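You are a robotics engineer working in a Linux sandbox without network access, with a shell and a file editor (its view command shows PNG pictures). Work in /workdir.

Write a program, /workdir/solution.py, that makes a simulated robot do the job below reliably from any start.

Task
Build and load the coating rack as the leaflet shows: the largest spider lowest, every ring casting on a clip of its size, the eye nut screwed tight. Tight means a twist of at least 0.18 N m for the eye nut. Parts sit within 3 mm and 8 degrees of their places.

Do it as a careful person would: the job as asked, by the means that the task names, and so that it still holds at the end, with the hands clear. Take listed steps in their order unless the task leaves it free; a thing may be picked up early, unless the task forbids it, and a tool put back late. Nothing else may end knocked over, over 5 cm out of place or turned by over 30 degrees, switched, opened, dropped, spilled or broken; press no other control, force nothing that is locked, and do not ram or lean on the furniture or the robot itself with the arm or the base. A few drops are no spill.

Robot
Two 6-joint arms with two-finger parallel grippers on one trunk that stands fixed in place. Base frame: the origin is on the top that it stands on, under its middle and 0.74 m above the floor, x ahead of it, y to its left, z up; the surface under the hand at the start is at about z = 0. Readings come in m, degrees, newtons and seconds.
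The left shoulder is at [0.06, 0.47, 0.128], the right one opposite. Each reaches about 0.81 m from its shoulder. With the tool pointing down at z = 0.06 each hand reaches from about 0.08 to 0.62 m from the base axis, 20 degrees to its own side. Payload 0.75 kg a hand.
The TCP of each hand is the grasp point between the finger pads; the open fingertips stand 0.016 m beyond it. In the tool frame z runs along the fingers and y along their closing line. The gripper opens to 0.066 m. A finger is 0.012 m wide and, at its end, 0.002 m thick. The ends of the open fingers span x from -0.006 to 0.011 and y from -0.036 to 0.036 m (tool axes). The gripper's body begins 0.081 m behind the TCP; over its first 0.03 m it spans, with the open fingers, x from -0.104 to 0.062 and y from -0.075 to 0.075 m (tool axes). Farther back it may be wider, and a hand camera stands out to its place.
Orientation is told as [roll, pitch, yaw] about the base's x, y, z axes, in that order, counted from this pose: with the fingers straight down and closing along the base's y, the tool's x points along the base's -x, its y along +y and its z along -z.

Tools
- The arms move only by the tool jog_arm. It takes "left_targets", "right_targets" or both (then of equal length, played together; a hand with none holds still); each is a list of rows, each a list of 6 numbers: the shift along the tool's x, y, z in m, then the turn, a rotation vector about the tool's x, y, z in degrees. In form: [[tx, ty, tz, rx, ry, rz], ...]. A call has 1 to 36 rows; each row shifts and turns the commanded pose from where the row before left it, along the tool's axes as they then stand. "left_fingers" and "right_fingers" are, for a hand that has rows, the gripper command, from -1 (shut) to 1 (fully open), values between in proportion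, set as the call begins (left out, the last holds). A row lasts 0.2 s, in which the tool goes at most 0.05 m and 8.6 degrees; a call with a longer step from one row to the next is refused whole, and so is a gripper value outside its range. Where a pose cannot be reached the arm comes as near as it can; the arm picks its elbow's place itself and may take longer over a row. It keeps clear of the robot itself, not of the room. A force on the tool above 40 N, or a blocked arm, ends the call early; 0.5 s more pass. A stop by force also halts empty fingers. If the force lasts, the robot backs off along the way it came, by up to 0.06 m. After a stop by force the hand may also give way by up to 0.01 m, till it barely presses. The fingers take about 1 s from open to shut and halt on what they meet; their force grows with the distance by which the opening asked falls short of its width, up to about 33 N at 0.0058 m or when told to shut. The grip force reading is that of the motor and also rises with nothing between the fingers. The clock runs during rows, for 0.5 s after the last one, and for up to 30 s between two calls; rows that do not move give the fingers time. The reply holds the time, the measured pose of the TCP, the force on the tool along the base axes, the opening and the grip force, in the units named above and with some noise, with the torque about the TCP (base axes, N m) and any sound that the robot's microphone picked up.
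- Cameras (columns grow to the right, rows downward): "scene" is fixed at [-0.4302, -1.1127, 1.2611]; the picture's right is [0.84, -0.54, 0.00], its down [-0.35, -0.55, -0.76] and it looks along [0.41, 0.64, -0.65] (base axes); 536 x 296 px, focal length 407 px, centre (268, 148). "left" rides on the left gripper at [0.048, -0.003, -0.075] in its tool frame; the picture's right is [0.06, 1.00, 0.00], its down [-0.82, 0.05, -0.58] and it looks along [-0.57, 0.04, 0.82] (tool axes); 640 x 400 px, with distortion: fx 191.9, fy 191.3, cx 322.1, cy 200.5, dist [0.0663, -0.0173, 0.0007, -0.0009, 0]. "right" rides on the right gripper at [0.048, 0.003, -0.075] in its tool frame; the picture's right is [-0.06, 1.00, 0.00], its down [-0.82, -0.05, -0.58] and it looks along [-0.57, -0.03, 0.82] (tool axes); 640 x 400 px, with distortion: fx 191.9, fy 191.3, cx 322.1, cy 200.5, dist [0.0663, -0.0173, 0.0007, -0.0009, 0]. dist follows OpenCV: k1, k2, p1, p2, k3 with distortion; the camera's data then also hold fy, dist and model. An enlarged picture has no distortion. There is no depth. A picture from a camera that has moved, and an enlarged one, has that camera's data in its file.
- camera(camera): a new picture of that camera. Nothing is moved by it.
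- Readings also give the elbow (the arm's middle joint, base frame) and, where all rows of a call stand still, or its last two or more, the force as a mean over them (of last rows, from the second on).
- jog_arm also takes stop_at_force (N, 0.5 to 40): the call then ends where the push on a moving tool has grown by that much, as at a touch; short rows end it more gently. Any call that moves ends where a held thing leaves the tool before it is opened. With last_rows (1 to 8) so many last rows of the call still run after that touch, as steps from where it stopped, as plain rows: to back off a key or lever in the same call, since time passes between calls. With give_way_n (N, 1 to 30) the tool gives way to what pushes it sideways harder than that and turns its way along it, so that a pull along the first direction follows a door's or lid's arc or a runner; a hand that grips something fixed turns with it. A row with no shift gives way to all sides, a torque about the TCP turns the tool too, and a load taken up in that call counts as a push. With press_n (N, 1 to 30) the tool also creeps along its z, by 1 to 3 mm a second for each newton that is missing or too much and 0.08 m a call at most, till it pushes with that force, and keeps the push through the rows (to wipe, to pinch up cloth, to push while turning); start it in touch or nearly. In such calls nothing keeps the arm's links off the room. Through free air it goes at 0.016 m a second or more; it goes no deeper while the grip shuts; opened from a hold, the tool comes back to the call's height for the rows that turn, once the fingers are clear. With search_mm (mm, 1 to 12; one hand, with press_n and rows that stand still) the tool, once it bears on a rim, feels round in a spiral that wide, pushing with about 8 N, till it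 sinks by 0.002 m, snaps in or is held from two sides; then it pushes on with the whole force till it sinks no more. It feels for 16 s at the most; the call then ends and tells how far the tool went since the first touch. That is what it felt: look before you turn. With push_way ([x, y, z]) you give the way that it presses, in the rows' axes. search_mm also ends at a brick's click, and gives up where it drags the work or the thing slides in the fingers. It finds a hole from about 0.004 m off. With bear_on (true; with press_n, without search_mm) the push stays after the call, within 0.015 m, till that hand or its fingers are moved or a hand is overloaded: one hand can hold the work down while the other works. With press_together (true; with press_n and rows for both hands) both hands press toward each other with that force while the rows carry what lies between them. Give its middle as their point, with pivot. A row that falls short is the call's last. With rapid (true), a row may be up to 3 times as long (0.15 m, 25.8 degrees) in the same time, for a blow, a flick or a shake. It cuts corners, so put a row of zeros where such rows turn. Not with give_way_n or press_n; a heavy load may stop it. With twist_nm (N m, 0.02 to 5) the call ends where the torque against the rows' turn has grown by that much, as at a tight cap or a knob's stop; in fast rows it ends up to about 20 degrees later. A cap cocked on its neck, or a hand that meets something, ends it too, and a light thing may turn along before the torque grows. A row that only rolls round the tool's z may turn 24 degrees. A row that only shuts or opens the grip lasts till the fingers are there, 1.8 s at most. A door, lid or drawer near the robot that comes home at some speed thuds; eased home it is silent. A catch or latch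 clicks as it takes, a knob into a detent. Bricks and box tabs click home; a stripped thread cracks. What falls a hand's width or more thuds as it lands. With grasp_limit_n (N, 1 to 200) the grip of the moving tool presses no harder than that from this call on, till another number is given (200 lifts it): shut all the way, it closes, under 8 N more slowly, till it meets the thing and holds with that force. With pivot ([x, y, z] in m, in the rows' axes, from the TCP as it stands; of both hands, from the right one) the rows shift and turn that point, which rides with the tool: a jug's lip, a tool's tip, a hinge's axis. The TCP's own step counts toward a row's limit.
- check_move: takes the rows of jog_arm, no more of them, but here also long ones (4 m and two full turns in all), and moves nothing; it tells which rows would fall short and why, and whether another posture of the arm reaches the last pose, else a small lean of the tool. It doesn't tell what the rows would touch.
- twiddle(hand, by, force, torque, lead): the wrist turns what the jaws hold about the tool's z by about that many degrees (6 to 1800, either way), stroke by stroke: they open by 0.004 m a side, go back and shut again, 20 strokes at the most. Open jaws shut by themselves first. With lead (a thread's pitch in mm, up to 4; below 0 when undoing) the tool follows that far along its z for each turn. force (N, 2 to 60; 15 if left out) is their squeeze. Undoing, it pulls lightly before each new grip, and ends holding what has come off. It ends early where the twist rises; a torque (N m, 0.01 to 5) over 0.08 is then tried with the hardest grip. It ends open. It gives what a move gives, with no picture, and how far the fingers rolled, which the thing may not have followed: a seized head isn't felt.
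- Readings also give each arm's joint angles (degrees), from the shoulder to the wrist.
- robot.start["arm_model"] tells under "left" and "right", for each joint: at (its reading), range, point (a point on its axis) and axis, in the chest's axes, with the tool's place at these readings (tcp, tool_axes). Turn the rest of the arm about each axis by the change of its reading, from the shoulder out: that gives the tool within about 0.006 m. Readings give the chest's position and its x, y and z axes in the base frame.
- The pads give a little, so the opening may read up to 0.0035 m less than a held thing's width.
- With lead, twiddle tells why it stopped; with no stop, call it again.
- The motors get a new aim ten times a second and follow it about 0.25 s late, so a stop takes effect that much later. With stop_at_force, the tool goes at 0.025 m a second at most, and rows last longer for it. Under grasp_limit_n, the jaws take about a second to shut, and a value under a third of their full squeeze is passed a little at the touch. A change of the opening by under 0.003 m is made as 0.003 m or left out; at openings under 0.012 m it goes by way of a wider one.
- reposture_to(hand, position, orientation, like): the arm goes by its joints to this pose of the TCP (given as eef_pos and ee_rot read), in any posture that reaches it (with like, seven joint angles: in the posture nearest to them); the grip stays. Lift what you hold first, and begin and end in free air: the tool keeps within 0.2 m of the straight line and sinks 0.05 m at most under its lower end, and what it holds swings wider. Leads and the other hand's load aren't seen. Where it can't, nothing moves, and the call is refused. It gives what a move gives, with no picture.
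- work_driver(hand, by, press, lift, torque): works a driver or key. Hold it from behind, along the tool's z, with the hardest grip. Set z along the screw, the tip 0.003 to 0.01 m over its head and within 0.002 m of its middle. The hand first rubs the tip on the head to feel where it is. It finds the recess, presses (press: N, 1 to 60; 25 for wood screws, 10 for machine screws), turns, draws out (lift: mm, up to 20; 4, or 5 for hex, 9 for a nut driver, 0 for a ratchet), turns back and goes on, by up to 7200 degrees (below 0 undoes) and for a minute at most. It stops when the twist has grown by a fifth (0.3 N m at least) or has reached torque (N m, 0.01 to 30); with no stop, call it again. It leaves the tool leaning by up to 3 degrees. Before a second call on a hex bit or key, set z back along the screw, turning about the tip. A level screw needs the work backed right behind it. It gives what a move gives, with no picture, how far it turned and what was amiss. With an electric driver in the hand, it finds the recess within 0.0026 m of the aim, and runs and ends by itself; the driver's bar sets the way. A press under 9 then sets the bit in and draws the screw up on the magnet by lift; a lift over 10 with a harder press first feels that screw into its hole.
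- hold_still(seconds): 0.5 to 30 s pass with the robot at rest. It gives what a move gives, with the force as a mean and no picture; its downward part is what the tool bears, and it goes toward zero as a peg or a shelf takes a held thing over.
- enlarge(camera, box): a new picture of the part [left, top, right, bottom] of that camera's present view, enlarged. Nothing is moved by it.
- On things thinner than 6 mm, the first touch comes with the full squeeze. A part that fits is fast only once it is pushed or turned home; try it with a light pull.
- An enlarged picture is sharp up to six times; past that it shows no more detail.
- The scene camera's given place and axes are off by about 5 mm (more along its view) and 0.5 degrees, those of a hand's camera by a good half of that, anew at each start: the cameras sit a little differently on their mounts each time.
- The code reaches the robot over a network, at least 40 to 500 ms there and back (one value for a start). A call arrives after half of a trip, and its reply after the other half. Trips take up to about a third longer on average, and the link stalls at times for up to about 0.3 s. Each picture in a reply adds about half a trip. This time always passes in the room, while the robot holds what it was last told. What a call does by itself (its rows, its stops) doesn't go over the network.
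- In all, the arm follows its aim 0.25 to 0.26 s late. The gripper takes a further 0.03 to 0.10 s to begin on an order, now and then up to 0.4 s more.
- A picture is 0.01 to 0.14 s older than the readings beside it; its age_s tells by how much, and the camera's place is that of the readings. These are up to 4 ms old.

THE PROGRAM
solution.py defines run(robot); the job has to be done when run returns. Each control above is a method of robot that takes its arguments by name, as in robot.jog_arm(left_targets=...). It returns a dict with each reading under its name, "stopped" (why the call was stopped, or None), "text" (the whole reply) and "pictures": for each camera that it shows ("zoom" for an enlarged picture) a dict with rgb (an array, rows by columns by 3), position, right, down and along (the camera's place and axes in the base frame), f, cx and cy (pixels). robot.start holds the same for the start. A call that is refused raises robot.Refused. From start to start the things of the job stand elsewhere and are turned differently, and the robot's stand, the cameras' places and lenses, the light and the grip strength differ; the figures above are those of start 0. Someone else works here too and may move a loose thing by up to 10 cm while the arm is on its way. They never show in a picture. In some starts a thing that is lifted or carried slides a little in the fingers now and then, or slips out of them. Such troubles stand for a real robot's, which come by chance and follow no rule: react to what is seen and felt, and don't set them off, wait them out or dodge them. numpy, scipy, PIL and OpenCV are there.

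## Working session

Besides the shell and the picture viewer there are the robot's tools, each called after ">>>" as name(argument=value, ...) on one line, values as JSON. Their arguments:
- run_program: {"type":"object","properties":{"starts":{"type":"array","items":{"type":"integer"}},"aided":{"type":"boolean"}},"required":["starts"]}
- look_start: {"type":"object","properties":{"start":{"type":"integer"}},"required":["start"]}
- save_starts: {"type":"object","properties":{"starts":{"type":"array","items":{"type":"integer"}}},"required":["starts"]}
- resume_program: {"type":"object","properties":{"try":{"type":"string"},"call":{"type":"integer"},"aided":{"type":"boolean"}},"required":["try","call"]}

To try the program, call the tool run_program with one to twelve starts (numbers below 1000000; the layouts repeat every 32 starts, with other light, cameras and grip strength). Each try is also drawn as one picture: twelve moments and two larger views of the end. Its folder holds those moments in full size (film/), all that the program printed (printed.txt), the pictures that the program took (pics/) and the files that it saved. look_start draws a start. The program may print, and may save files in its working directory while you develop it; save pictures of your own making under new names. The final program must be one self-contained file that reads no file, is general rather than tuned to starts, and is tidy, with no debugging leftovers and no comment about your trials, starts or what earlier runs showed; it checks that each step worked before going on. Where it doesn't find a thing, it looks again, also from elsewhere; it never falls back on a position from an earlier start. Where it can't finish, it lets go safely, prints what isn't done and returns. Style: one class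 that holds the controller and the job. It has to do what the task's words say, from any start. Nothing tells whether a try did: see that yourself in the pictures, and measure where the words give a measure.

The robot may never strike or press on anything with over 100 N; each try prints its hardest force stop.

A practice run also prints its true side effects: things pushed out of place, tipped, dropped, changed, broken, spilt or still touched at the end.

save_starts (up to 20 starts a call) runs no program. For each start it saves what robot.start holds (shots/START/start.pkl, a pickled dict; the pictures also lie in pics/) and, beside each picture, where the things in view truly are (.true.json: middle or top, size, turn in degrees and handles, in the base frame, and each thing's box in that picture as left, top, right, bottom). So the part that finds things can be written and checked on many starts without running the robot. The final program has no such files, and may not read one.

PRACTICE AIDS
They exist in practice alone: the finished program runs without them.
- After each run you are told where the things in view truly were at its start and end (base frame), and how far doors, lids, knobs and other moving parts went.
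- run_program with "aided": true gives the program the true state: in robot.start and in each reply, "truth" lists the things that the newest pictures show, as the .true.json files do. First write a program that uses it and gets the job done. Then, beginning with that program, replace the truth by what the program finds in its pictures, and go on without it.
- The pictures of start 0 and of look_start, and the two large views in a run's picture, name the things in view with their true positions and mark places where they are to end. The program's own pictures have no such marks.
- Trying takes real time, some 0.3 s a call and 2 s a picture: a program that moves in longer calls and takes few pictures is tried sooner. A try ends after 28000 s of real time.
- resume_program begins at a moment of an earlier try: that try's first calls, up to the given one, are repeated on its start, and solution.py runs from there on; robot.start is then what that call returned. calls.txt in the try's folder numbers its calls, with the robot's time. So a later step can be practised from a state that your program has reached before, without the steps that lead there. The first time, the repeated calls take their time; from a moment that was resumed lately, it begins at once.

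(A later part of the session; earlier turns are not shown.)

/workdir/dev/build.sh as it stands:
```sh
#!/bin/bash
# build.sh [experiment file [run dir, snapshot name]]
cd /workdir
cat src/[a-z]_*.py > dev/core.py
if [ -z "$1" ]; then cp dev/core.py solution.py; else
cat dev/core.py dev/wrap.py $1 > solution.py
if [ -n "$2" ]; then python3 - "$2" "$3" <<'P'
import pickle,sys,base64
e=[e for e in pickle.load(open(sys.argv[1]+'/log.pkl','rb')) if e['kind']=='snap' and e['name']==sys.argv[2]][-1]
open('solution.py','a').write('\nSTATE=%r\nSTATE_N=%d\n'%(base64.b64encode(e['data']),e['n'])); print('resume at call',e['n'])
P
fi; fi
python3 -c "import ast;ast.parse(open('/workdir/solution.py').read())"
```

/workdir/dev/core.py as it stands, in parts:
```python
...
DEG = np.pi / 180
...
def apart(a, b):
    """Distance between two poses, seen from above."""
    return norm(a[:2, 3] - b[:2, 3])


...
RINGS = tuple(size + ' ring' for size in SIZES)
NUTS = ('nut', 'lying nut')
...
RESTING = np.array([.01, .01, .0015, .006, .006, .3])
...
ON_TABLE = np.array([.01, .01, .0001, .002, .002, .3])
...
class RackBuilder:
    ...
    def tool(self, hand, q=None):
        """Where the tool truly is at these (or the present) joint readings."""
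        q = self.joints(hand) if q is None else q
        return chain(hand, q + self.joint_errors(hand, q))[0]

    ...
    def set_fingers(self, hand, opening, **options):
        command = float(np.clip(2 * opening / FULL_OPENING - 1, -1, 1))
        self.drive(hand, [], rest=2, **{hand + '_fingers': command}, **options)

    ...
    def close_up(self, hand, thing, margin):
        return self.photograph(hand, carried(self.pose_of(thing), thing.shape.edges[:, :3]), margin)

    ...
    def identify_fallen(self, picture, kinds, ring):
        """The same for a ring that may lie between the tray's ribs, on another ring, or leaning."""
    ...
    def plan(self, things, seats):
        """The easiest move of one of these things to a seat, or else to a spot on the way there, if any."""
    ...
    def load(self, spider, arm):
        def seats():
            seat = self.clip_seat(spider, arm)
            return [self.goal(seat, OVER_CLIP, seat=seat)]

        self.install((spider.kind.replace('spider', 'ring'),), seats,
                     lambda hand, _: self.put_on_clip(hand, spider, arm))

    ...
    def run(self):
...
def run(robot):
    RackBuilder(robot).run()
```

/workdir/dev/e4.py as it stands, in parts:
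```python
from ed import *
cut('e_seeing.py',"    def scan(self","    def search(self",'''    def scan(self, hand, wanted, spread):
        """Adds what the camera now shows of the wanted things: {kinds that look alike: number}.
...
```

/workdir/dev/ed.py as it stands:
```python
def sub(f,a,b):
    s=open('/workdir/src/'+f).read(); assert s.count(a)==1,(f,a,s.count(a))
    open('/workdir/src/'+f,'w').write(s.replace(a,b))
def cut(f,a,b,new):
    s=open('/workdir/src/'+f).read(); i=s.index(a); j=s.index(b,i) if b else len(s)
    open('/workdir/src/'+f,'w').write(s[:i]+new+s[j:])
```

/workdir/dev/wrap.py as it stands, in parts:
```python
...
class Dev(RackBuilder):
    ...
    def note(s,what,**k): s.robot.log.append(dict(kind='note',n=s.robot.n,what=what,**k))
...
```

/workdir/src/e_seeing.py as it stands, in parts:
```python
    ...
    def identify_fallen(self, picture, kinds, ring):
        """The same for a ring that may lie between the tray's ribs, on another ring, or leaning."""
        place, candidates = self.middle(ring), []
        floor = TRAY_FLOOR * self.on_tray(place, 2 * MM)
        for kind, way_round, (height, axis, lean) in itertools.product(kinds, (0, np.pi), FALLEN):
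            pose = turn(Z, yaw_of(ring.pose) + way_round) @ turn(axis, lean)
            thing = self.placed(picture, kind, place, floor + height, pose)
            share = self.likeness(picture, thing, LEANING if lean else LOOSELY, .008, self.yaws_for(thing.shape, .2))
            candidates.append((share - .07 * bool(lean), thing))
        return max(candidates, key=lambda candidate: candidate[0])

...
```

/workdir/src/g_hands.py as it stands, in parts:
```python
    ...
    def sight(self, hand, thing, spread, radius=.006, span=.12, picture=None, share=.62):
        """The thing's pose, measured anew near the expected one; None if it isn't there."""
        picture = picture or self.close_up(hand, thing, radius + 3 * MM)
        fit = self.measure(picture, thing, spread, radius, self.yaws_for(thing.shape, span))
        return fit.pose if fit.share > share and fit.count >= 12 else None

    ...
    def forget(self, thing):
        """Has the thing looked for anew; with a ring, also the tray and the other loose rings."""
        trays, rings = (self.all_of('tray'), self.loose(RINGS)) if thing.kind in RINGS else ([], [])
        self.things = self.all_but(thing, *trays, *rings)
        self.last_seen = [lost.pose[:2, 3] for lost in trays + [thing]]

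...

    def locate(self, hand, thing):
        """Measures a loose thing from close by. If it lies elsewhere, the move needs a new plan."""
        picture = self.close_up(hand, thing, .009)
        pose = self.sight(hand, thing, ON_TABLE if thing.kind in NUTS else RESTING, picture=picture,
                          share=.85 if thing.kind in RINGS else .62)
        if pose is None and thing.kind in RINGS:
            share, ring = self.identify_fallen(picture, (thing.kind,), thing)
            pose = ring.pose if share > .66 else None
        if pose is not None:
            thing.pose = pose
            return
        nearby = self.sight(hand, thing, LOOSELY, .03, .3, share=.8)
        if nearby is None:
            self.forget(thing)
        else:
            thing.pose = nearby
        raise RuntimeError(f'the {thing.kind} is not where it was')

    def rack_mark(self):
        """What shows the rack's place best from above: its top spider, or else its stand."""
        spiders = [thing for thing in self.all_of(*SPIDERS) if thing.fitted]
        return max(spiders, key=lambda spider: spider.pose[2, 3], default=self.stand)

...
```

```bash
cd /workdir/dev; python3 - <<'P'
from ed import *
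s=open('/workdir/src/g_hands.py').read()
a=s.index('    def locate('); b=s.index('    def rack_mark(')
new='''    def locate(self, hand, thing):
        """Measures a loose thing from close by. If it lies elsewhere, the move needs a new plan."""
        ring, spread = thing.kind in RINGS, ON_TABLE if thing.kind in NUTS else RESTING
        picture = self.close_up(hand, thing, .009)
        pose = self.sight(hand, thing, spread, picture=picture, share=.85 if ring else .62)
        if pose is None:
            nearby = self.sight(hand, thing, spread, .03, .3, share=.85 if ring else .75)
            if nearby is not None:
                thing.pose = nearby
                raise RuntimeError(f'the {thing.kind} lies a little off')
        if pose is None and ring:
            share, fallen = self.identify_fallen(picture, (thing.kind,), thing)
            pose = fallen.pose if share > .66 else None
        if pose is None:
            self.forget(thing)
            raise RuntimeError(f'the {thing.kind} is not where it was')
        thing.pose = pose

'''
open('/workdir/src/g_hands.py','w').write(s[:a]+new+s[b:])
P
python3 - <<'P'
import sys; sys.path.insert(0,'/workdir/dev')
from off import *
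import glob,os
# how often the tight look fails for a ring and the fallen fit takes over
for r in sorted(glob.glob('/workdir/runs/04[012]_*')):
    r=os.path.basename(r); L=load(r)
    if r=='041_start38': continue
    plans=[e['n'] for e in L if e['kind']=='note' and e['what']=='plan']
    out=[(e['n'],round(e['share'],2),round(np.arccos(min(1,e['pose'][2,2]))/DEG),round(e['pose'][2,3]*1e3)) for e in L if e['kind']=='note' and e['what']=='fallen']
    print(r,out)
P
```

```text
040_start11 [(558, np.float64(0.9), 8, 19), (562, np.float64(0.9), 6, 19)]
040_start13 [(269, np.float64(0.98), 1, 0), (685, np.float64(0.86), 4, 4)]
040_start14 []
040_start17 [(78, np.float64(0.87), 0, 25)]
040_start20 [(80, np.float64(0.87), 0, 26), (416, np.float64(1.0), 0, 8), (416, np.float64(0.88), 0, 26), (421, np.float64(0.89), 0, 8)]
040_start24 [(460, np.float64(0.0), 0, 0)]
040_start25 [(77, np.float64(0.95), 0, 25)]
040_start27 [(251, np.float64(0.99), 1, -1), (404, np.float64(1.0), 1, 2), (584, np.float64(0.85), 0, 5)]
041_start32 []
041_start33 []
041_start34 [(416, np.float64(0.99), 1, 3)]
041_start35 [(77, np.float64(0.82), 0, 25)]
041_start36 [(79, np.float64(0.82), 0, 25), (597, np.float64(0.9), 0, 5)]
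041_start37 [(387, np.float64(0.96), 1, 3), (466, np.float64(0.94), 0, 3), (485, np.float64(0.88), 2, 3)]
041_start39 [(229, np.float64(0.03), 0, 18), (270, np.float64(1.0), 1, -1)]
042_start38 [(179, np.float64(0.98), 1, -1)]
042_start40 []
042_start41 [(77, np.float64(0.92), 0, 26), (77, np.float64(0.9), 0, 25)]
042_start42 [(79, np.float64(0.87), 0, 25)]
042_start43 [(79, np.float64(0.92), 0, 26), (544, np.float64(0.9), 8, 19), (546, np.float64(0.9), 7, 19)]
042_start44 []
042_start45 []
042_start46 [(76, np.float64(0.9), 0, 26)]
```

```bash
cd /workdir/dev; python3 - <<'P'
from ed import *
sub('g_hands.py','''            nearby = self.sight(hand, thing, spread, .03, .3, share=.85 if ring else .75)
            if nearby is not None:
                thing.pose = nearby
                raise RuntimeError(f'the {thing.kind} lies a little off')
''','''            pose = self.sight(hand, thing, spread, .03, .3, share=.85 if ring else .75)
''')
sub('g_hands.py','''            raise RuntimeError(f'the {thing.kind} is not where it was')
        thing.pose = pose
''','''            raise RuntimeError(f'the {thing.kind} is not where it was')
        before, thing.pose = thing.pose, pose
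        if apart(before, pose) > .015:
            raise RuntimeError(f'the {thing.kind} lies a little off')
''')
sub('e_seeing.py','''            candidates.append((share - .07 * bool(lean), thing))
''','''            if not lean or thing.pose[2, 2] < np.cos(11 * DEG):
                candidates.append((share - .07 * bool(lean), thing))
''')
P
python3 c.py 042_start43 544:546 | cut -c1-150 | awk '{k=$1; c[k]++; if (c[k]<=12) print}'; python3 mv.py 3 .66 042_start43:544,546 040_start11:558 042_start43:79 040_start27:584 041_start36:597
```

```text
     544 small ring 0.75 45 moved [ 1.8  0.1  0.1 -0.   0.   0.8]
     544 small ring 0.50 13 moved [-0.3  0.7  0.   0.  -0.   0.4]
     544 small ring 0.77 20 moved [ 0.2  0.1  0.2  0.  -0.  -0.4]
     544 small ring 0.73 44 moved [ 1.9  0.1 -0.1 -0.   0.   0.7]
     544 small ring 0.88 53 moved [ 2.  -0.1 -1.2 -0.   0.1  0.6]
     544 small ring 0.82 31 moved [-1.2 -0.8  3.2 16.7  0.3  0.5]
     544 small ring 0.97 38 moved [ -1.3   1.    3.6 -16.7   1.2   0.4]
     544 small ring 0.90 36 moved [ 0.2  0.2  3.4  2.3 26.9  0.3]
     544 small ring 0.74 32 moved [-4.   0.3  1.   3.5 -0.5  2.6]
     544 small ring 0.54 28 moved [ 2.2 -2.1 -3.6 -2.6 -6.9 -7.2]
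     544 small ring 0.52 27 moved [-0.7  2.8 -2.6  1.  -0.8 -5.8]
     544 small ring 0.62 20 moved [ 0.3 -0.7 -0.1 -0.   0.   0.3]
545 jog l 8  t1016 [388.5 345.8  46.7] [8.2, -10.1, -9.6] F [-1.6, 1.0, -0.8] T [-0.01, 0.02, 0.01] w 0.0405 0.0 
     settle 0 True [ 0.9  0.5  0.4  0.3  0.  -0.1]
     546 small ring 0.85 51 moved [ 0.  -0.7  1.8  0.  -0.4 -2. ]
     546 small ring 0.70 16 moved [-0.8 -0.8  0.1 -0.   0.  -3.2]
     546 small ring 0.71 17 moved [-0.1 -0.4  0.2  0.1  0.   1.8]
     546 small ring 0.75 45 moved [ 0.3 -0.4  0.8  0.3  0.1 -0.3]
     546 small ring 0.87 52 moved [ 2.2 -0.4 -1.5 -0.2  0.2 -0.1]
     546 small ring 0.90 36 moved [-3.8 -3.6  6.1 19.   5.9  2.6]
     546 small ring 0.97 37 moved [ -2.1   0.1   4.1 -18.2   1.2  -0.6]
     546 small ring 0.64 27 moved [ 1.4 -0.4  2.5  7.1 49.1  1.4]
     546 small ring 0.69 29 moved [-4.4 -0.3  0.9  5.6 -2.5  4.8]
     546 small ring 0.57 29 moved [ 1.1 -3.4 -3.3  1.4 -5.9 -6.8]
     546 small ring 0.89 42 moved [  0.1  -1.8   1.4 -48.5   1.8  -1. ]
     546 small ring 0.58 18 moved [ 0.9 -0.3  0.6 -0.   0.  -0.2]
```

View /workdir/view/a.png

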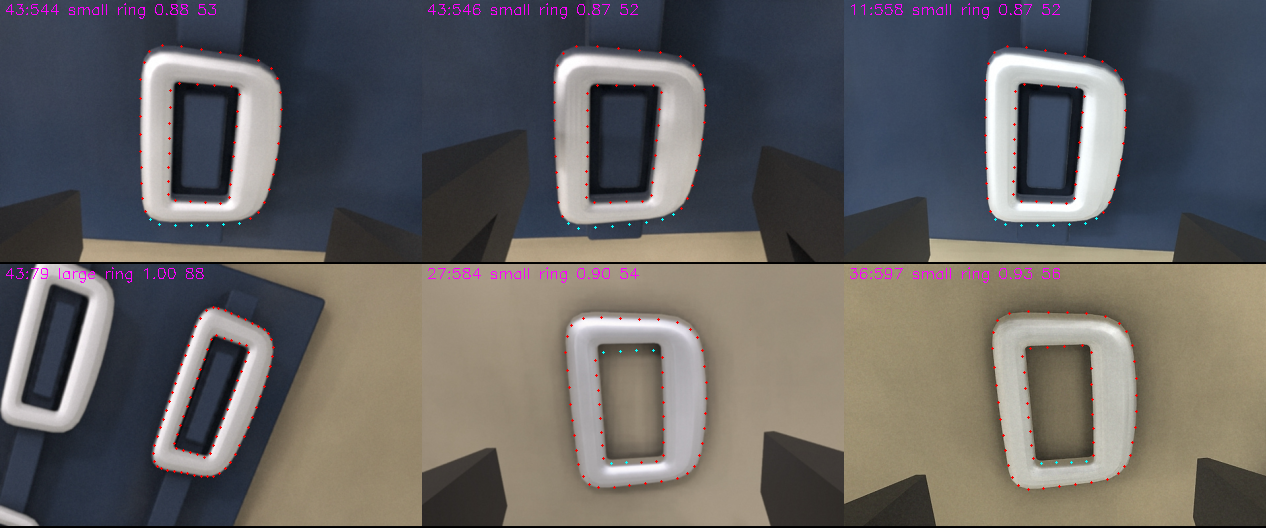

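```bash
cd /workdir/dev; cat drop2.py; python3 - <<'P'
from off import *
import glob,os
tot=0
for r in sorted(glob.glob('/workdir/runs/0[2-4]*_*')):
    r=os.path.basename(r)
    if not os.path.exists(f'/workdir/runs/{r}/log.pkl'): continue
    txt=open(f'/workdir/runs/{r}/printed.txt').read()
    full='rack is built' in txt or 'Not done' in txt
    tot+=full
    if 'left the tool' not in txt: continue
    L=load(r); kind=None
    for e in L:
        if e['kind']=='note' and e['what']=='plan': kind=e['thing']
        if e['kind']=='call' and 'left the tool' in (e['r']['stopped'] or ''):
            h='left' if 'left hand' in e['r']['stopped'] else 'right'
            print(r,e['n'],kind,(np.array(e['r'][h+'_eef_pos'])*1e3).round(),'ok' if 'rack is built' in txt else 'FAIL' if full else '')
print(tot)
P
```

```text
def experiment(b):
    rng=np.random.default_rng(int(abs(b.robot.start['left_eef_pos'][0])*1e4)); last=[-1]; left=[3]
    class R(Dev):
        def take_stock(s,kinds):
            if s.robot.n>1400: raise RuntimeError('too long')
            super().take_stock(kinds)
        def pick(s,hand,thing,grasp):
            super().pick(hand,thing,grasp)
            n=sum(t.fitted for t in s.things)
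            if thing.kind in RINGS and n>last[0] and n>=2 and hand=='left' and left[0]:
                last[0]=n
                if rng.random()<.65: return
                left[0]-=1
                tray=s.all_of('tray')[0]; T=s.tool(hand)
                for _ in range(50):
                    p=T[:3,3]+rng.uniform(0,.6)*(s.stand.pose[:3,3]-T[:3,3])+rng.normal(0,.015,3); p[2]=rng.uniform(.07,.2)
                    G=shift(*(p-T[:3,3]))@T
                    if reach_left(hand,G)>.01 and room_around(hand,G,.05,s.obstacles())>.02: break
                s.travel(hand,G); s.set_fingers(hand,.06); s.set_fingers(hand,0)
                print('[%d DROP]'%(s.robot.n),end=' ')
                raise RuntimeError('')
    b.__class__=R
    b.run()
030_start13 141 large spider [ 279. -363.   56.] FAIL
030_start13 445 medium ring [168. -17.  54.] FAIL
030_start31 152 spacer [460. -48.  51.] FAIL
030_start31 172 spacer [458. -47.  50.] FAIL
035_start10 641 lying nut [ 411. -300.   38.] ok
035_start10 659 lying nut [ 413. -246.   48.] ok
035_start8 762 collar [165.   4.  53.] ok
036_start14 407 medium ring [ 184. -120.  208.] FAIL
036_start20 522 small ring [415. 271. 213.] FAIL
036_start21 163 large spider [276. -65.  56.] ok
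036_start21 685 lying nut [ 243. -102.   78.] ok
039_start28 1328 small spider [ 443. -248.   59.] FAIL
039_start30 543 medium ring [165.  45. 143.] ok
040_start11 306 medium spider [ 301. -363.  213.] ok
040_start14 670 lying nut [ 415. -432.   70.] ok
040_start20 402 medium ring [342. 223. 129.] ok
040_start24 336 spacer [ 485. -530.  210.] ok
041_start32 342 spacer [171. -36.  52.] ok
041_start32 391 medium spider [ 194. -230.   74.] ok
041_start38 413 medium ring [354. -88. 164.] FAIL
64
```

```bash
cd /workdir/dev; cat > drop3.py <<'P'
def experiment(b):
    rng=np.random.default_rng(int(abs(b.robot.start['left_eef_pos'][0])*1e4)); done=set(); arm=[False]
    class R(Dev):
        def load(s,*a): pass
        def take_stock(s,kinds):
            if s.robot.n>1300: raise RuntimeError('too long')
            super().take_stock(kinds)
        def carry(s,hand,pose):
            n=sum(t.fitted for t in s.things)
            arm[0]=n not in done
            super().carry(hand,pose)
        def follow(s,hand,path,**k):
            if arm[0] and s.held[hand]:
                arm[0]=False; done.add(sum(t.fitted for t in s.things))
                path=list(path); m=max(1,int(rng.uniform(.1,.9)*len(path)))
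                super().follow(hand,path[:m],rest=0); s.set_fingers(hand,.06); s.set_fingers(hand,0)
                print('[%d DROP %s]'%(s.robot.n,(s.tool(hand)[:3,3]*1e3).round()),end=' ')
                s.note('drop',thing=s.held[hand].kind)
                return False
            return super().follow(hand,path,**k)
    b.__class__=R
    b.run()
P
cd ..; dev/build.sh dev/drop3.py
```

```text
(no output)
```

>>> run_program(starts=[1,2,3,4,5,8], aided=true)

```text
start 1: the program ran to its end; ended at 991 s after 365 calls; force stops 0; side effects: none; picture: runs/044_start1/film.png
truly, at the start (base frame, m): spacer middle [0.601, -0.206, 0.008], turned -52.0 degrees; large spider middle [0.285, -0.175, 0.01], turned -45.0 degrees; large ring casting middle [0.21, 0.464, 0.023], turned 5.0 degrees; large ring casting middle [0.215, 0.398, 0.023], turned 5.0 degrees; large ring casting middle [0.221, 0.332, 0.023], turned 5.0 degrees; large ring casting middle [0.227, 0.266, 0.023], turned 5.0 degrees; spacer middle [0.426, -0.416, 0.008], turned 50.0 degrees; medium spider middle [0.267, -0.35, 0.01], turned -48.0 degrees; medium ring casting middle [0.287, 0.47, 0.023], turned 5.0 degrees; medium ring casting middle [0.293, 0.405, 0.023], turned 5.0 degrees; medium ring casting middle [0.299, 0.339, 0.023], turned 5.0 degrees; medium ring casting middle [0.305, 0.273, 0.023], turned 5.0 degrees; spacer middle [0.49, -0.434, 0.008], turned 146.0 degrees; small spider middle [0.445, -0.155, 0.01], turned -45.0 degrees; small ring casting middle [0.355, 0.476, 0.023], turned 5.0 degrees; small ring casting middle [0.361, 0.41, 0.023], turned 5.0 degrees
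truly, at the end (base frame, m): spacer middle [0.601, -0.206, 0.008], turned -52.0 degrees; large spider middle [0.324, 0.011, 0.022], turned 135.0 degrees; large ring casting middle [0.21, 0.464, 0.023], turned 5.0 degrees; large ring casting middle [0.215, 0.398, 0.023], turned 5.0 degrees; large ring casting middle [0.221, 0.332, 0.023], turned 5.0 degrees; large ring casting middle [0.227, 0.266, 0.023], turned 5.0 degrees; medium spider middle [0.267, -0.35, 0.01], turned -48.0 degrees; medium ring casting middle [0.287, 0.47, 0.023], turned 5.0 degrees; medium ring casting middle [0.293, 0.405, 0.023], turned 5.0 degrees; medium ring casting middle [0.299, 0.339, 0.023], turned 5.0 degrees; medium ring casting middle [0.305, 0.273, 0.023], turned 5.0 degrees; spacer middle [0.309, 0.06, 0.026], turned 110.0 degrees; small spider middle [0.445, -0.155, 0.01], turned -45.0 degrees; small ring casting middle [0.355, 0.476, 0.023], turned 5.0 degrees; small ring casting middle [0.361, 0.41, 0.023], turned 5.0 degrees; small ring casting middle [0.367, 0.345, 0.023], turned 5.0 degrees
Trying again: could not see how the post is turned.
S [147 DROP [361.   4. 201.]] Trying again: the right arm was stopped on its way.
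 [147 put away]
While looking: could not find every spacer.
S LS [236 DROP [309.  18. 205.]] Trying again: the right arm was stopped on its way.
 [236 put away]
While looking: could not find every large spider or medium spider or small spider.
While looking: could not find every large spider or medium spider or small spider.
While looking: could not find every large spider or medium spider or small spider.
Stopping: no further large spider is to be found.
Not done: 2 x spacer not fitted, 1 x collar not fitted, 1 x large spider not fitted, 1 x medium spider not fitted, 1 x small spider not fitted, 4 x large ring not fitted, 4 x medium ring not fitted, 4 x small ring not fitted, eye nut not tight.
cpu 111 calls 365

start 2: the program ran to its end; ended at 1115 s after 476 calls; force stops 0; side effects: none; picture: runs/044_start2/film.png
truly, at the start (base frame, m): spacer middle [0.437, -0.401, 0.008], turned -100.0 degrees; large spider middle [0.285, -0.275, 0.01], turned -45.0 degrees; large ring casting middle [0.218, 0.099, 0.023], turned 31.0 degrees; spacer middle [0.465, -0.447, 0.008], turned -64.0 degrees; medium spider middle [0.26, -0.487, 0.01], turned -59.0 degrees; medium ring casting middle [0.217, 0.253, 0.023], turned 31.0 degrees; medium ring casting middle [0.251, 0.196, 0.023], turned 31.0 degrees; medium ring casting middle [0.285, 0.139, 0.023], turned 31.0 degrees; spacer middle [0.427, -0.547, 0.008], turned -128.0 degrees; small spider middle [0.444, -0.255, 0.01], turned -45.0 degrees; small ring casting middle [0.241, 0.344, 0.023], turned 31.0 degrees; small ring casting middle [0.275, 0.287, 0.023], turned 31.0 degrees; small ring casting middle [0.31, 0.231, 0.023], turned 31.0 degrees; small ring casting middle [0.344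, 0.174, 0.023], turned 31.0 degrees; brass collar middle [0.582, -0.282, 0.005], turned -172.0 degrees; eye nut middle [0.494, -0.531, 0.008], turned 85.0 degrees
truly, at the end (base frame, m): spacer middle [0.31, -0.04, 0.026], turned 70.0 degrees; large spider middle [0.31, -0.04, 0.044], turned 90.0 degrees; spacer middle [0.31, -0.04, 0.062], turned 88.0 degrees; medium spider middle [0.31, -0.04, 0.08], turned 135.0 degrees; medium ring casting middle [0.217, 0.253, 0.023], turned 31.0 degrees; small spider middle [0.445, -0.255, 0.01], turned -44.0 degrees; small ring casting middle [0.241, 0.344, 0.023], turned 31.0 degrees; small ring casting middle [0.275, 0.287, 0.023], turned 31.0 degrees; small ring casting middle [0.31, 0.231, 0.023], turned 31.0 degrees; brass collar middle [0.582, -0.282, 0.005], turned -172.0 degrees; eye nut middle [0.494, -0.531, 0.008], turned 85.0 degrees; casting board middle [0.228, 0.219, 0.012], turned -59.0 degrees
S [113 DROP [ 463. -306.  212.]] Trying again: the right arm was stopped on its way.
 [113 put away]
S LS [168 DROP [ 284. -272.  136.]] Trying again: the right arm was stopped on its way.
 [168 put away]
LS S [215 DROP [ 489. -321.  209.]] Trying again: the right arm was stopped on its way.
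 [215 put away]
While looking: could not find every spacer.
S MS [296 DROP [ 264. -484.  155.]] Trying again: the right arm was stopped on its way.
 [296 put away]
While looking: could not find every spacer.
MS While looking: could not find every spacer.
While looking: could not find every spacer.
While looking: could not find every spacer.
Stopping: no further spacer is to be found.
Not done: 1 x spacer not fitted, 1 x collar not fitted, 1 x small spider not fitted, 4 x large ring not fitted, 4 x medium ring not fitted, 4 x small ring not fitted, eye nut not tight.
cpu 72 calls 476

start 3: the program ran to its end; ended at 869 s after 336 calls; force stops 0; side effects: none; picture: runs/044_start3/film.png
truly, at the start (base frame, m): spacer middle [0.473, -0.285, 0.008], turned -92.0 degrees; large spider middle [0.285, -0.175, 0.01], turned -45.0 degrees; large ring casting middle [0.231, 0.406, 0.023], turned 11.0 degrees; large ring casting middle [0.244, 0.342, 0.023], turned 11.0 degrees; large ring casting middle [0.257, 0.277, 0.023], turned 11.0 degrees; large ring casting middle [0.27, 0.212, 0.023], turned 11.0 degrees; spacer middle [0.462, -0.329, 0.008], turned 169.0 degrees; medium spider middle [0.27, -0.345, 0.01], turned -45.0 degrees; medium ring casting middle [0.308, 0.421, 0.023], turned 11.0 degrees; medium ring casting middle [0.321, 0.357, 0.023], turned 11.0 degrees; medium ring casting middle [0.334, 0.292, 0.023], turned 11.0 degrees; medium ring casting middle [0.347, 0.227, 0.023], turned 11.0 degrees; spacer middle [0.445, -0.414, 0.008], turned 60.0 degrees; small spider middle [0.445, -0.155, 0.01], turned -45.0 degrees; small ring casting middle [0.375, 0.435, 0.023], turned 11.0 degrees; small ring casting middle [0.388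, 0.37, 0.023], turned 11.0 degrees
truly, at the end (base frame, m): large spider middle [0.336, 0.018, 0.022], turned 162.0 degrees; large ring casting middle [0.231, 0.406, 0.023], turned 11.0 degrees; large ring casting middle [0.244, 0.342, 0.023], turned 11.0 degrees; large ring casting middle [0.257, 0.277, 0.023], turned 11.0 degrees; large ring casting middle [0.27, 0.212, 0.023], turned 11.0 degrees; spacer middle [0.31, 0.06, 0.026], turned 55.0 degrees; medium spider middle [0.27, -0.345, 0.01], turned -45.0 degrees; medium ring casting middle [0.308, 0.421, 0.023], turned 11.0 degrees; medium ring casting middle [0.321, 0.357, 0.023], turned 11.0 degrees; medium ring casting middle [0.334, 0.292, 0.023], turned 11.0 degrees; medium ring casting middle [0.347, 0.227, 0.023], turned 11.0 degrees; small spider middle [0.445, -0.155, 0.01], turned -45.0 degrees; small ring casting middle [0.375, 0.435, 0.023], turned 11.0 degrees; small ring casting middle [0.388, 0.37, 0.023], turned 11.0 degrees; small ring casting middle [0.4, 0.305, 0.023], turned 11.0 degrees; small ring casting middle [0.413, 0.24, 0.023], turned 11.0 degrees
S [113 DROP [ 453. -374.  195.]] Trying again: the right arm was stopped on its way.
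 [113 put away]
While looking: could not find every spacer.
S LS [197 DROP [294.  -9. 201.]] Trying again: the right arm was stopped on its way.
 [197 put away]
While looking: could not find every large spider or medium spider or small spider.
While looking: could not find every large spider or medium spider or small spider.
While looking: could not find every large spider or medium spider or small spider.
Stopping: no further large spider is to be found.
Not done: 2 x spacer not fitted, 1 x collar not fitted, 1 x large spider not fitted, 1 x medium spider not fitted, 1 x small spider not fitted, 4 x large ring not fitted, 4 x medium ring not fitted, 4 x small ring not fitted, eye nut not tight.
cpu 108 calls 336

start 4: the program ran to its end; ended at 1263 s after 592 calls; force stops 0; side effects: none; picture: runs/044_start4/film.png
truly, at the start (base frame, m): spacer middle [0.437, -0.488, 0.008], turned -90.0 degrees; large spider middle [0.285, -0.375, 0.01], turned -45.0 degrees; large ring casting middle [0.132, 0.214, 0.023], turned 28.0 degrees; large ring casting middle [0.163, 0.156, 0.023], turned 28.0 degrees; large ring casting middle [0.193, 0.097, 0.023], turned 28.0 degrees; large ring casting middle [0.224, 0.039, 0.023], turned 28.0 degrees; spacer middle [0.439, -0.538, 0.008], turned -79.0 degrees; medium spider middle [0.27, -0.545, 0.01], turned -45.0 degrees; medium ring casting middle [0.201, 0.25, 0.023], turned 28.0 degrees; medium ring casting middle [0.232, 0.192, 0.023], turned 28.0 degrees; medium ring casting middle [0.263, 0.133, 0.023], turned 28.0 degrees; medium ring casting middle [0.293, 0.075, 0.023], turned 28.0 degrees; spacer middle [0.472, -0.61, 0.008], turned 11.0 degrees; small spider middle [0.475, -0.352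, 0.01], turned -43.0 degrees; small ring casting middle [0.261, 0.282, 0.023], turned 28.0 degrees; small ring casting middle [0.292, 0.223, 0.023], turned 28.0 degrees
truly, at the end (base frame, m): spacer middle [0.31, -0.14, 0.098], turned 4.0 degrees; large spider middle [0.31, -0.14, 0.044], turned -90.0 degrees; large ring casting middle [0.132, 0.214, 0.023], turned 28.0 degrees; large ring casting middle [0.163, 0.156, 0.023], turned 28.0 degrees; large ring casting middle [0.193, 0.097, 0.023], turned 28.0 degrees; large ring casting middle [0.224, 0.039, 0.023], turned 28.0 degrees; spacer middle [0.31, -0.141, 0.062], turned -120.0 degrees; medium spider middle [0.31, -0.14, 0.08], turned -45.0 degrees; medium ring casting middle [0.201, 0.25, 0.023], turned 28.0 degrees; medium ring casting middle [0.232, 0.192, 0.023], turned 28.0 degrees; medium ring casting middle [0.263, 0.133, 0.023], turned 28.0 degrees; medium ring casting middle [0.293, 0.075, 0.023], turned 28.0 degrees; spacer middle [0.31, -0.14, 0.026], turned -37.0 degrees; small spider middle [0.31, -0.14, 0.116], turned -90.0 degrees; small ring casting middle [0.261, 0.282, 0.023], turned 28.0 degrees; small ring casting middle [0.292, 0.223, 0.023], turned 28.0 degrees
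S Trying again: the spacer is not where it was.
 [104 put away]
S [123 DROP [ 434. -550.  139.]] Trying again: the right arm was stopped on its way.
 [123 put away]
S Trying again: the fingers do not get down round the spacer.
 [136 put away]
S Trying again: the spacer lies a little off.
 [142 put away]
S Trying again: the fingers do not get down round the spacer.
 [151 put away]
S Trying again: the fingers do not get down round the spacer.
 [160 put away]
S Trying again: the fingers do not get down round the spacer.
 [168 put away]
S LS [210 DROP [ 290. -371.  190.]] Trying again: the right arm was stopped on its way.
 [210 put away]
LS S [258 DROP [ 397. -246.  210.]] Trying again: the right arm was stopped on its way.
 [258 put away]
S MS [311 DROP [ 316. -507.  208.]] Trying again: the right arm was stopped on its way.
 [311 put away]
MS S Trying again: the spacer is not where it was.
 [347 put away]
S [367 DROP [ 445. -431.  211.]] Trying again: the right arm was stopped on its way.
 [367 put away]
374 aside:small spider S SS [429 DROP [ 375. -265.  209.]] Trying again: the right arm was stopped on its way.
 [429 put away]
SS C [478 DROP [ 329. -155.  212.]] Trying again: the right arm was stopped on its way.
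 [478 put away]
While looking: could not find every collar.
While looking: could not find every collar.
While looking: could not find every collar.
Stopping: no further collar is to be found.
Not done: 1 x collar not fitted, 4 x large ring not fitted, 4 x medium ring not fitted, 4 x small ring not fitted, eye nut not tight.
cpu 229 calls 592

start 5: the program ran to its end; ended at 968 s after 438 calls; force stops 0; side effects: none; picture: runs/044_start5/film.png
truly, at the start (base frame, m): spacer middle [0.438, -0.493, 0.008], turned 179.0 degrees; large spider middle [0.285, -0.275, 0.01], turned -45.0 degrees; large ring casting middle [0.174, 0.282, 0.023], turned 13.0 degrees; large ring casting middle [0.189, 0.218, 0.023], turned 13.0 degrees; large ring casting middle [0.204, 0.154, 0.023], turned 13.0 degrees; large ring casting middle [0.219, 0.09, 0.023], turned 13.0 degrees; spacer middle [0.464, -0.376, 0.008], turned -87.0 degrees; medium spider middle [0.27, -0.445, 0.01], turned -45.0 degrees; medium ring casting middle [0.25, 0.3, 0.023], turned 13.0 degrees; medium ring casting middle [0.265, 0.236, 0.023], turned 13.0 degrees; medium ring casting middle [0.28, 0.172, 0.023], turned 13.0 degrees; medium ring casting middle [0.295, 0.107, 0.023], turned 13.0 degrees; spacer middle [0.453, -0.55, 0.008], turned 163.0 degrees; small spider middle [0.521, -0.242, 0.01], turned -38.0 degrees; small ring casting middle [0.316, 0.315, 0.023], turned 13.0 degrees; small ring casting middle [0.331, 0.251, 0.023], turned 13.0 degrees
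truly, at the end (base frame, m): spacer middle [0.31, -0.04, 0.026], turned 56.0 degrees; large spider middle [0.31, -0.04, 0.044], turned 180.0 degrees; large ring casting middle [0.174, 0.282, 0.023], turned 13.0 degrees; large ring casting middle [0.189, 0.218, 0.023], turned 13.0 degrees; large ring casting middle [0.204, 0.154, 0.023], turned 13.0 degrees; large ring casting middle [0.219, 0.09, 0.023], turned 13.0 degrees; spacer middle [0.31, -0.04, 0.062], turned 60.0 degrees; medium spider middle [0.31, -0.04, 0.08], turned -135.0 degrees; medium ring casting middle [0.25, 0.3, 0.023], turned 13.0 degrees; medium ring casting middle [0.265, 0.236, 0.023], turned 13.0 degrees; medium ring casting middle [0.28, 0.172, 0.023], turned 13.0 degrees; medium ring casting middle [0.295, 0.107, 0.023], turned 13.0 degrees; spacer middle [0.435, -0.168, 0.011], turned -136.0 degrees; small spider middle [0.521, -0.242, 0.01], turned -38.0 degrees; small ring casting middle [0.316, 0.315, 0.023], turned 13.0 degrees; small ring casting middle [0.331, 0.251, 0.023], turned 13.0 degrees
Trying again: could not see how the post is turned.
S [136 DROP [ 470. -418.  182.]] Trying again: the right arm was stopped on its way.
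 [136 put away]
S LS [186 DROP [ 295. -257.  211.]] Trying again: the right arm was stopped on its way.
 [186 put away]
LS S Trying again: the spacer lies a little off.
 [223 put away]
S [237 DROP [ 424. -210.  212.]] Trying again: the right arm was stopped on its way.
 [237 put away]
S MS [285 DROP [ 353. -306.  214.]] Trying again: the right arm was stopped on its way.
 [285 put away]
MS S Trying again: the spacer is not where it was.
 [325 put away]
While looking: could not find every spacer.
While looking: could not find every spacer.
While looking: could not find every spacer.
Stopping: no further spacer is to be found.
Not done: 1 x spacer not fitted, 1 x collar not fitted, 1 x small spider not fitted, 4 x large ring not fitted, 4 x medium ring not fitted, 4 x small ring not fitted, eye nut not tight.
cpu 68 calls 438

start 8: the program ran to its end; ended at 1190 s after 550 calls; force stops 0; side effects: none; picture: runs/044_start8/film.png
truly, at the start (base frame, m): spacer middle [0.579, -0.157, 0.008], turned -27.0 degrees; large spider middle [0.285, -0.075, 0.01], turned -45.0 degrees; large ring casting middle [0.217, 0.588, 0.023], turned 0.0 degrees; large ring casting middle [0.218, 0.522, 0.023], turned 0.0 degrees; large ring casting middle [0.218, 0.456, 0.023], turned 0.0 degrees; large ring casting middle [0.218, 0.39, 0.023], turned 0.0 degrees; spacer middle [0.333, -0.424, 0.008], turned -164.0 degrees; medium spider middle [0.23, -0.271, 0.01], turned -49.0 degrees; medium ring casting middle [0.295, 0.588, 0.023], turned 0.0 degrees; medium ring casting middle [0.296, 0.522, 0.023], turned 0.0 degrees; medium ring casting middle [0.296, 0.456, 0.023], turned 0.0 degrees; medium ring casting middle [0.296, 0.39, 0.023], turned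 0.0 degrees; spacer middle [0.479, -0.312, 0.008], turned -78.0 degrees; small spider middle [0.445, -0.055, 0.01], turned -45.0 degrees; small ring casting middle [0.363, 0.588, 0.023], turned 0.0 degrees; small ring casting middle [0.364, 0.522, 0.023], turned 0.0 degrees
truly, at the end (base frame, m): spacer middle [0.31, 0.161, 0.062], turned -118.0 degrees; large spider middle [0.31, 0.16, 0.044], turned -88.0 degrees; large ring casting middle [0.217, 0.588, 0.023], turned 0.0 degrees; large ring casting middle [0.218, 0.522, 0.023], turned 0.0 degrees; large ring casting middle [0.218, 0.456, 0.023], turned 0.0 degrees; large ring casting middle [0.218, 0.39, 0.023], turned 0.0 degrees; spacer middle [0.31, 0.159, 0.026], turned -75.0 degrees; medium spider middle [0.31, 0.16, 0.08], turned -44.0 degrees; medium ring casting middle [0.295, 0.588, 0.023], turned 0.0 degrees; medium ring casting middle [0.296, 0.522, 0.023], turned 0.0 degrees; medium ring casting middle [0.296, 0.456, 0.023], turned 0.0 degrees; medium ring casting middle [0.296, 0.39, 0.023], turned 0.0 degrees; spacer middle [0.31, 0.16, 0.098], turned -151.0 degrees; small spider middle [0.264, 0.077, 0.018], turned 58.0 degrees; small ring casting middle [0.363, 0.588, 0.023], turned 0.0 degrees; small ring casting middle [0.364, 0.522, 0.023], turned 0.0 degrees
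S> [116 DROP [ 290. -110.   70.]] Trying again: the right arm was stopped on its way.
 [116 put away]
S> S LS [190 DROP [292. -51. 247.]] Trying again: the left arm was stopped on its way.
 [190 put away]
LS S [245 DROP [330. 130. 209.]] Trying again: the left arm was stopped on its way.
 [245 put away]
S> S MS> [313 DROP [ 212. -107.   73.]] Trying again: the right arm was stopped on its way.
 [313 put away]
MS 347 aside:small spider [366 DROP [203.   4. 122.]] Trying again: the right arm was stopped on its way.
 [366 put away]
S SS [418 DROP [271.  77. 215.]] Trying again: the left arm was stopped on its way.
 [418 put away]
While looking: could not find every large spider or medium spider or small spider.
While looking: could not find every large spider or medium spider or small spider.
While looking: could not find every large spider or medium spider or small spider.
Stopping: no further small spider is to be found.
Not done: 1 x collar not fitted, 1 x small spider not fitted, 4 x large ring not fitted, 4 x medium ring not fitted, 4 x small ring not fitted, eye nut not tight.
cpu 127 calls 550
```

```bash
cd /workdir/dev; python3 - <<'P'
import cv2,numpy as np,glob
ims=[]
for s in (1,2,3,4,5,8):
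    f=sorted(glob.glob(f'/workdir/runs/044_start{s}/film/*.png'))[-1]; im=cv2.imread(f); print(im.shape)
    im=cv2.resize(im,(640,353),interpolation=cv2.INTER_CUBIC); cv2.putText(im,str(s),(5,20),0,.7,(255,0,255),2); ims.append(im)
cv2.imwrite('/workdir/view/a.png',np.vstack([np.hstack(ims[i:i+2]) for i in (0,2,4)]))
P
python3 - <<'P'
import sys; sys.path.insert(0,'/workdir/dev')
from off import *
for s in (1,2,3,4,5,8):
    L=load(f'044_start{s}'); seen={}
    for e in L:
        if e['kind']=='pic':
            for t in e['truth'] or []:
                if t['tilt']>3 and 'nut' not in t['name'] and 'ring' not in t['name'] and t['centre'][2]<.03 or ('collar' in t['name'] and s==4):
                    seen.setdefault((t['name'],tuple(np.round(t['centre'],2).tolist()),t['tilt']),[]).append(e['n'])
    print(s,[(k,v[0],v[-1]) for k,v in seen.items()])
P
```

```text
(400, 640, 3)
(400, 640, 3)
(400, 640, 3)
(400, 640, 3)
(400, 640, 3)
(400, 640, 3)
1 [(('spacer', (0.72, -0.18, 0.01), 90), 154, 362)]
2 [(('spacer', (0.49, -0.45, 0.01), 180), 119, 208), (('spacer', (0.51, -0.29, 0.01), 90), 221, 469)]
3 [(('spacer', (0.41, -0.35, 0.01), 90), 119, 333)]
4 []
5 [(('spacer', (0.44, -0.17, 0.01), 90), 243, 435)]
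8 [(('small spider', (0.26, 0.08, 0.02), 7), 424, 547)]
```

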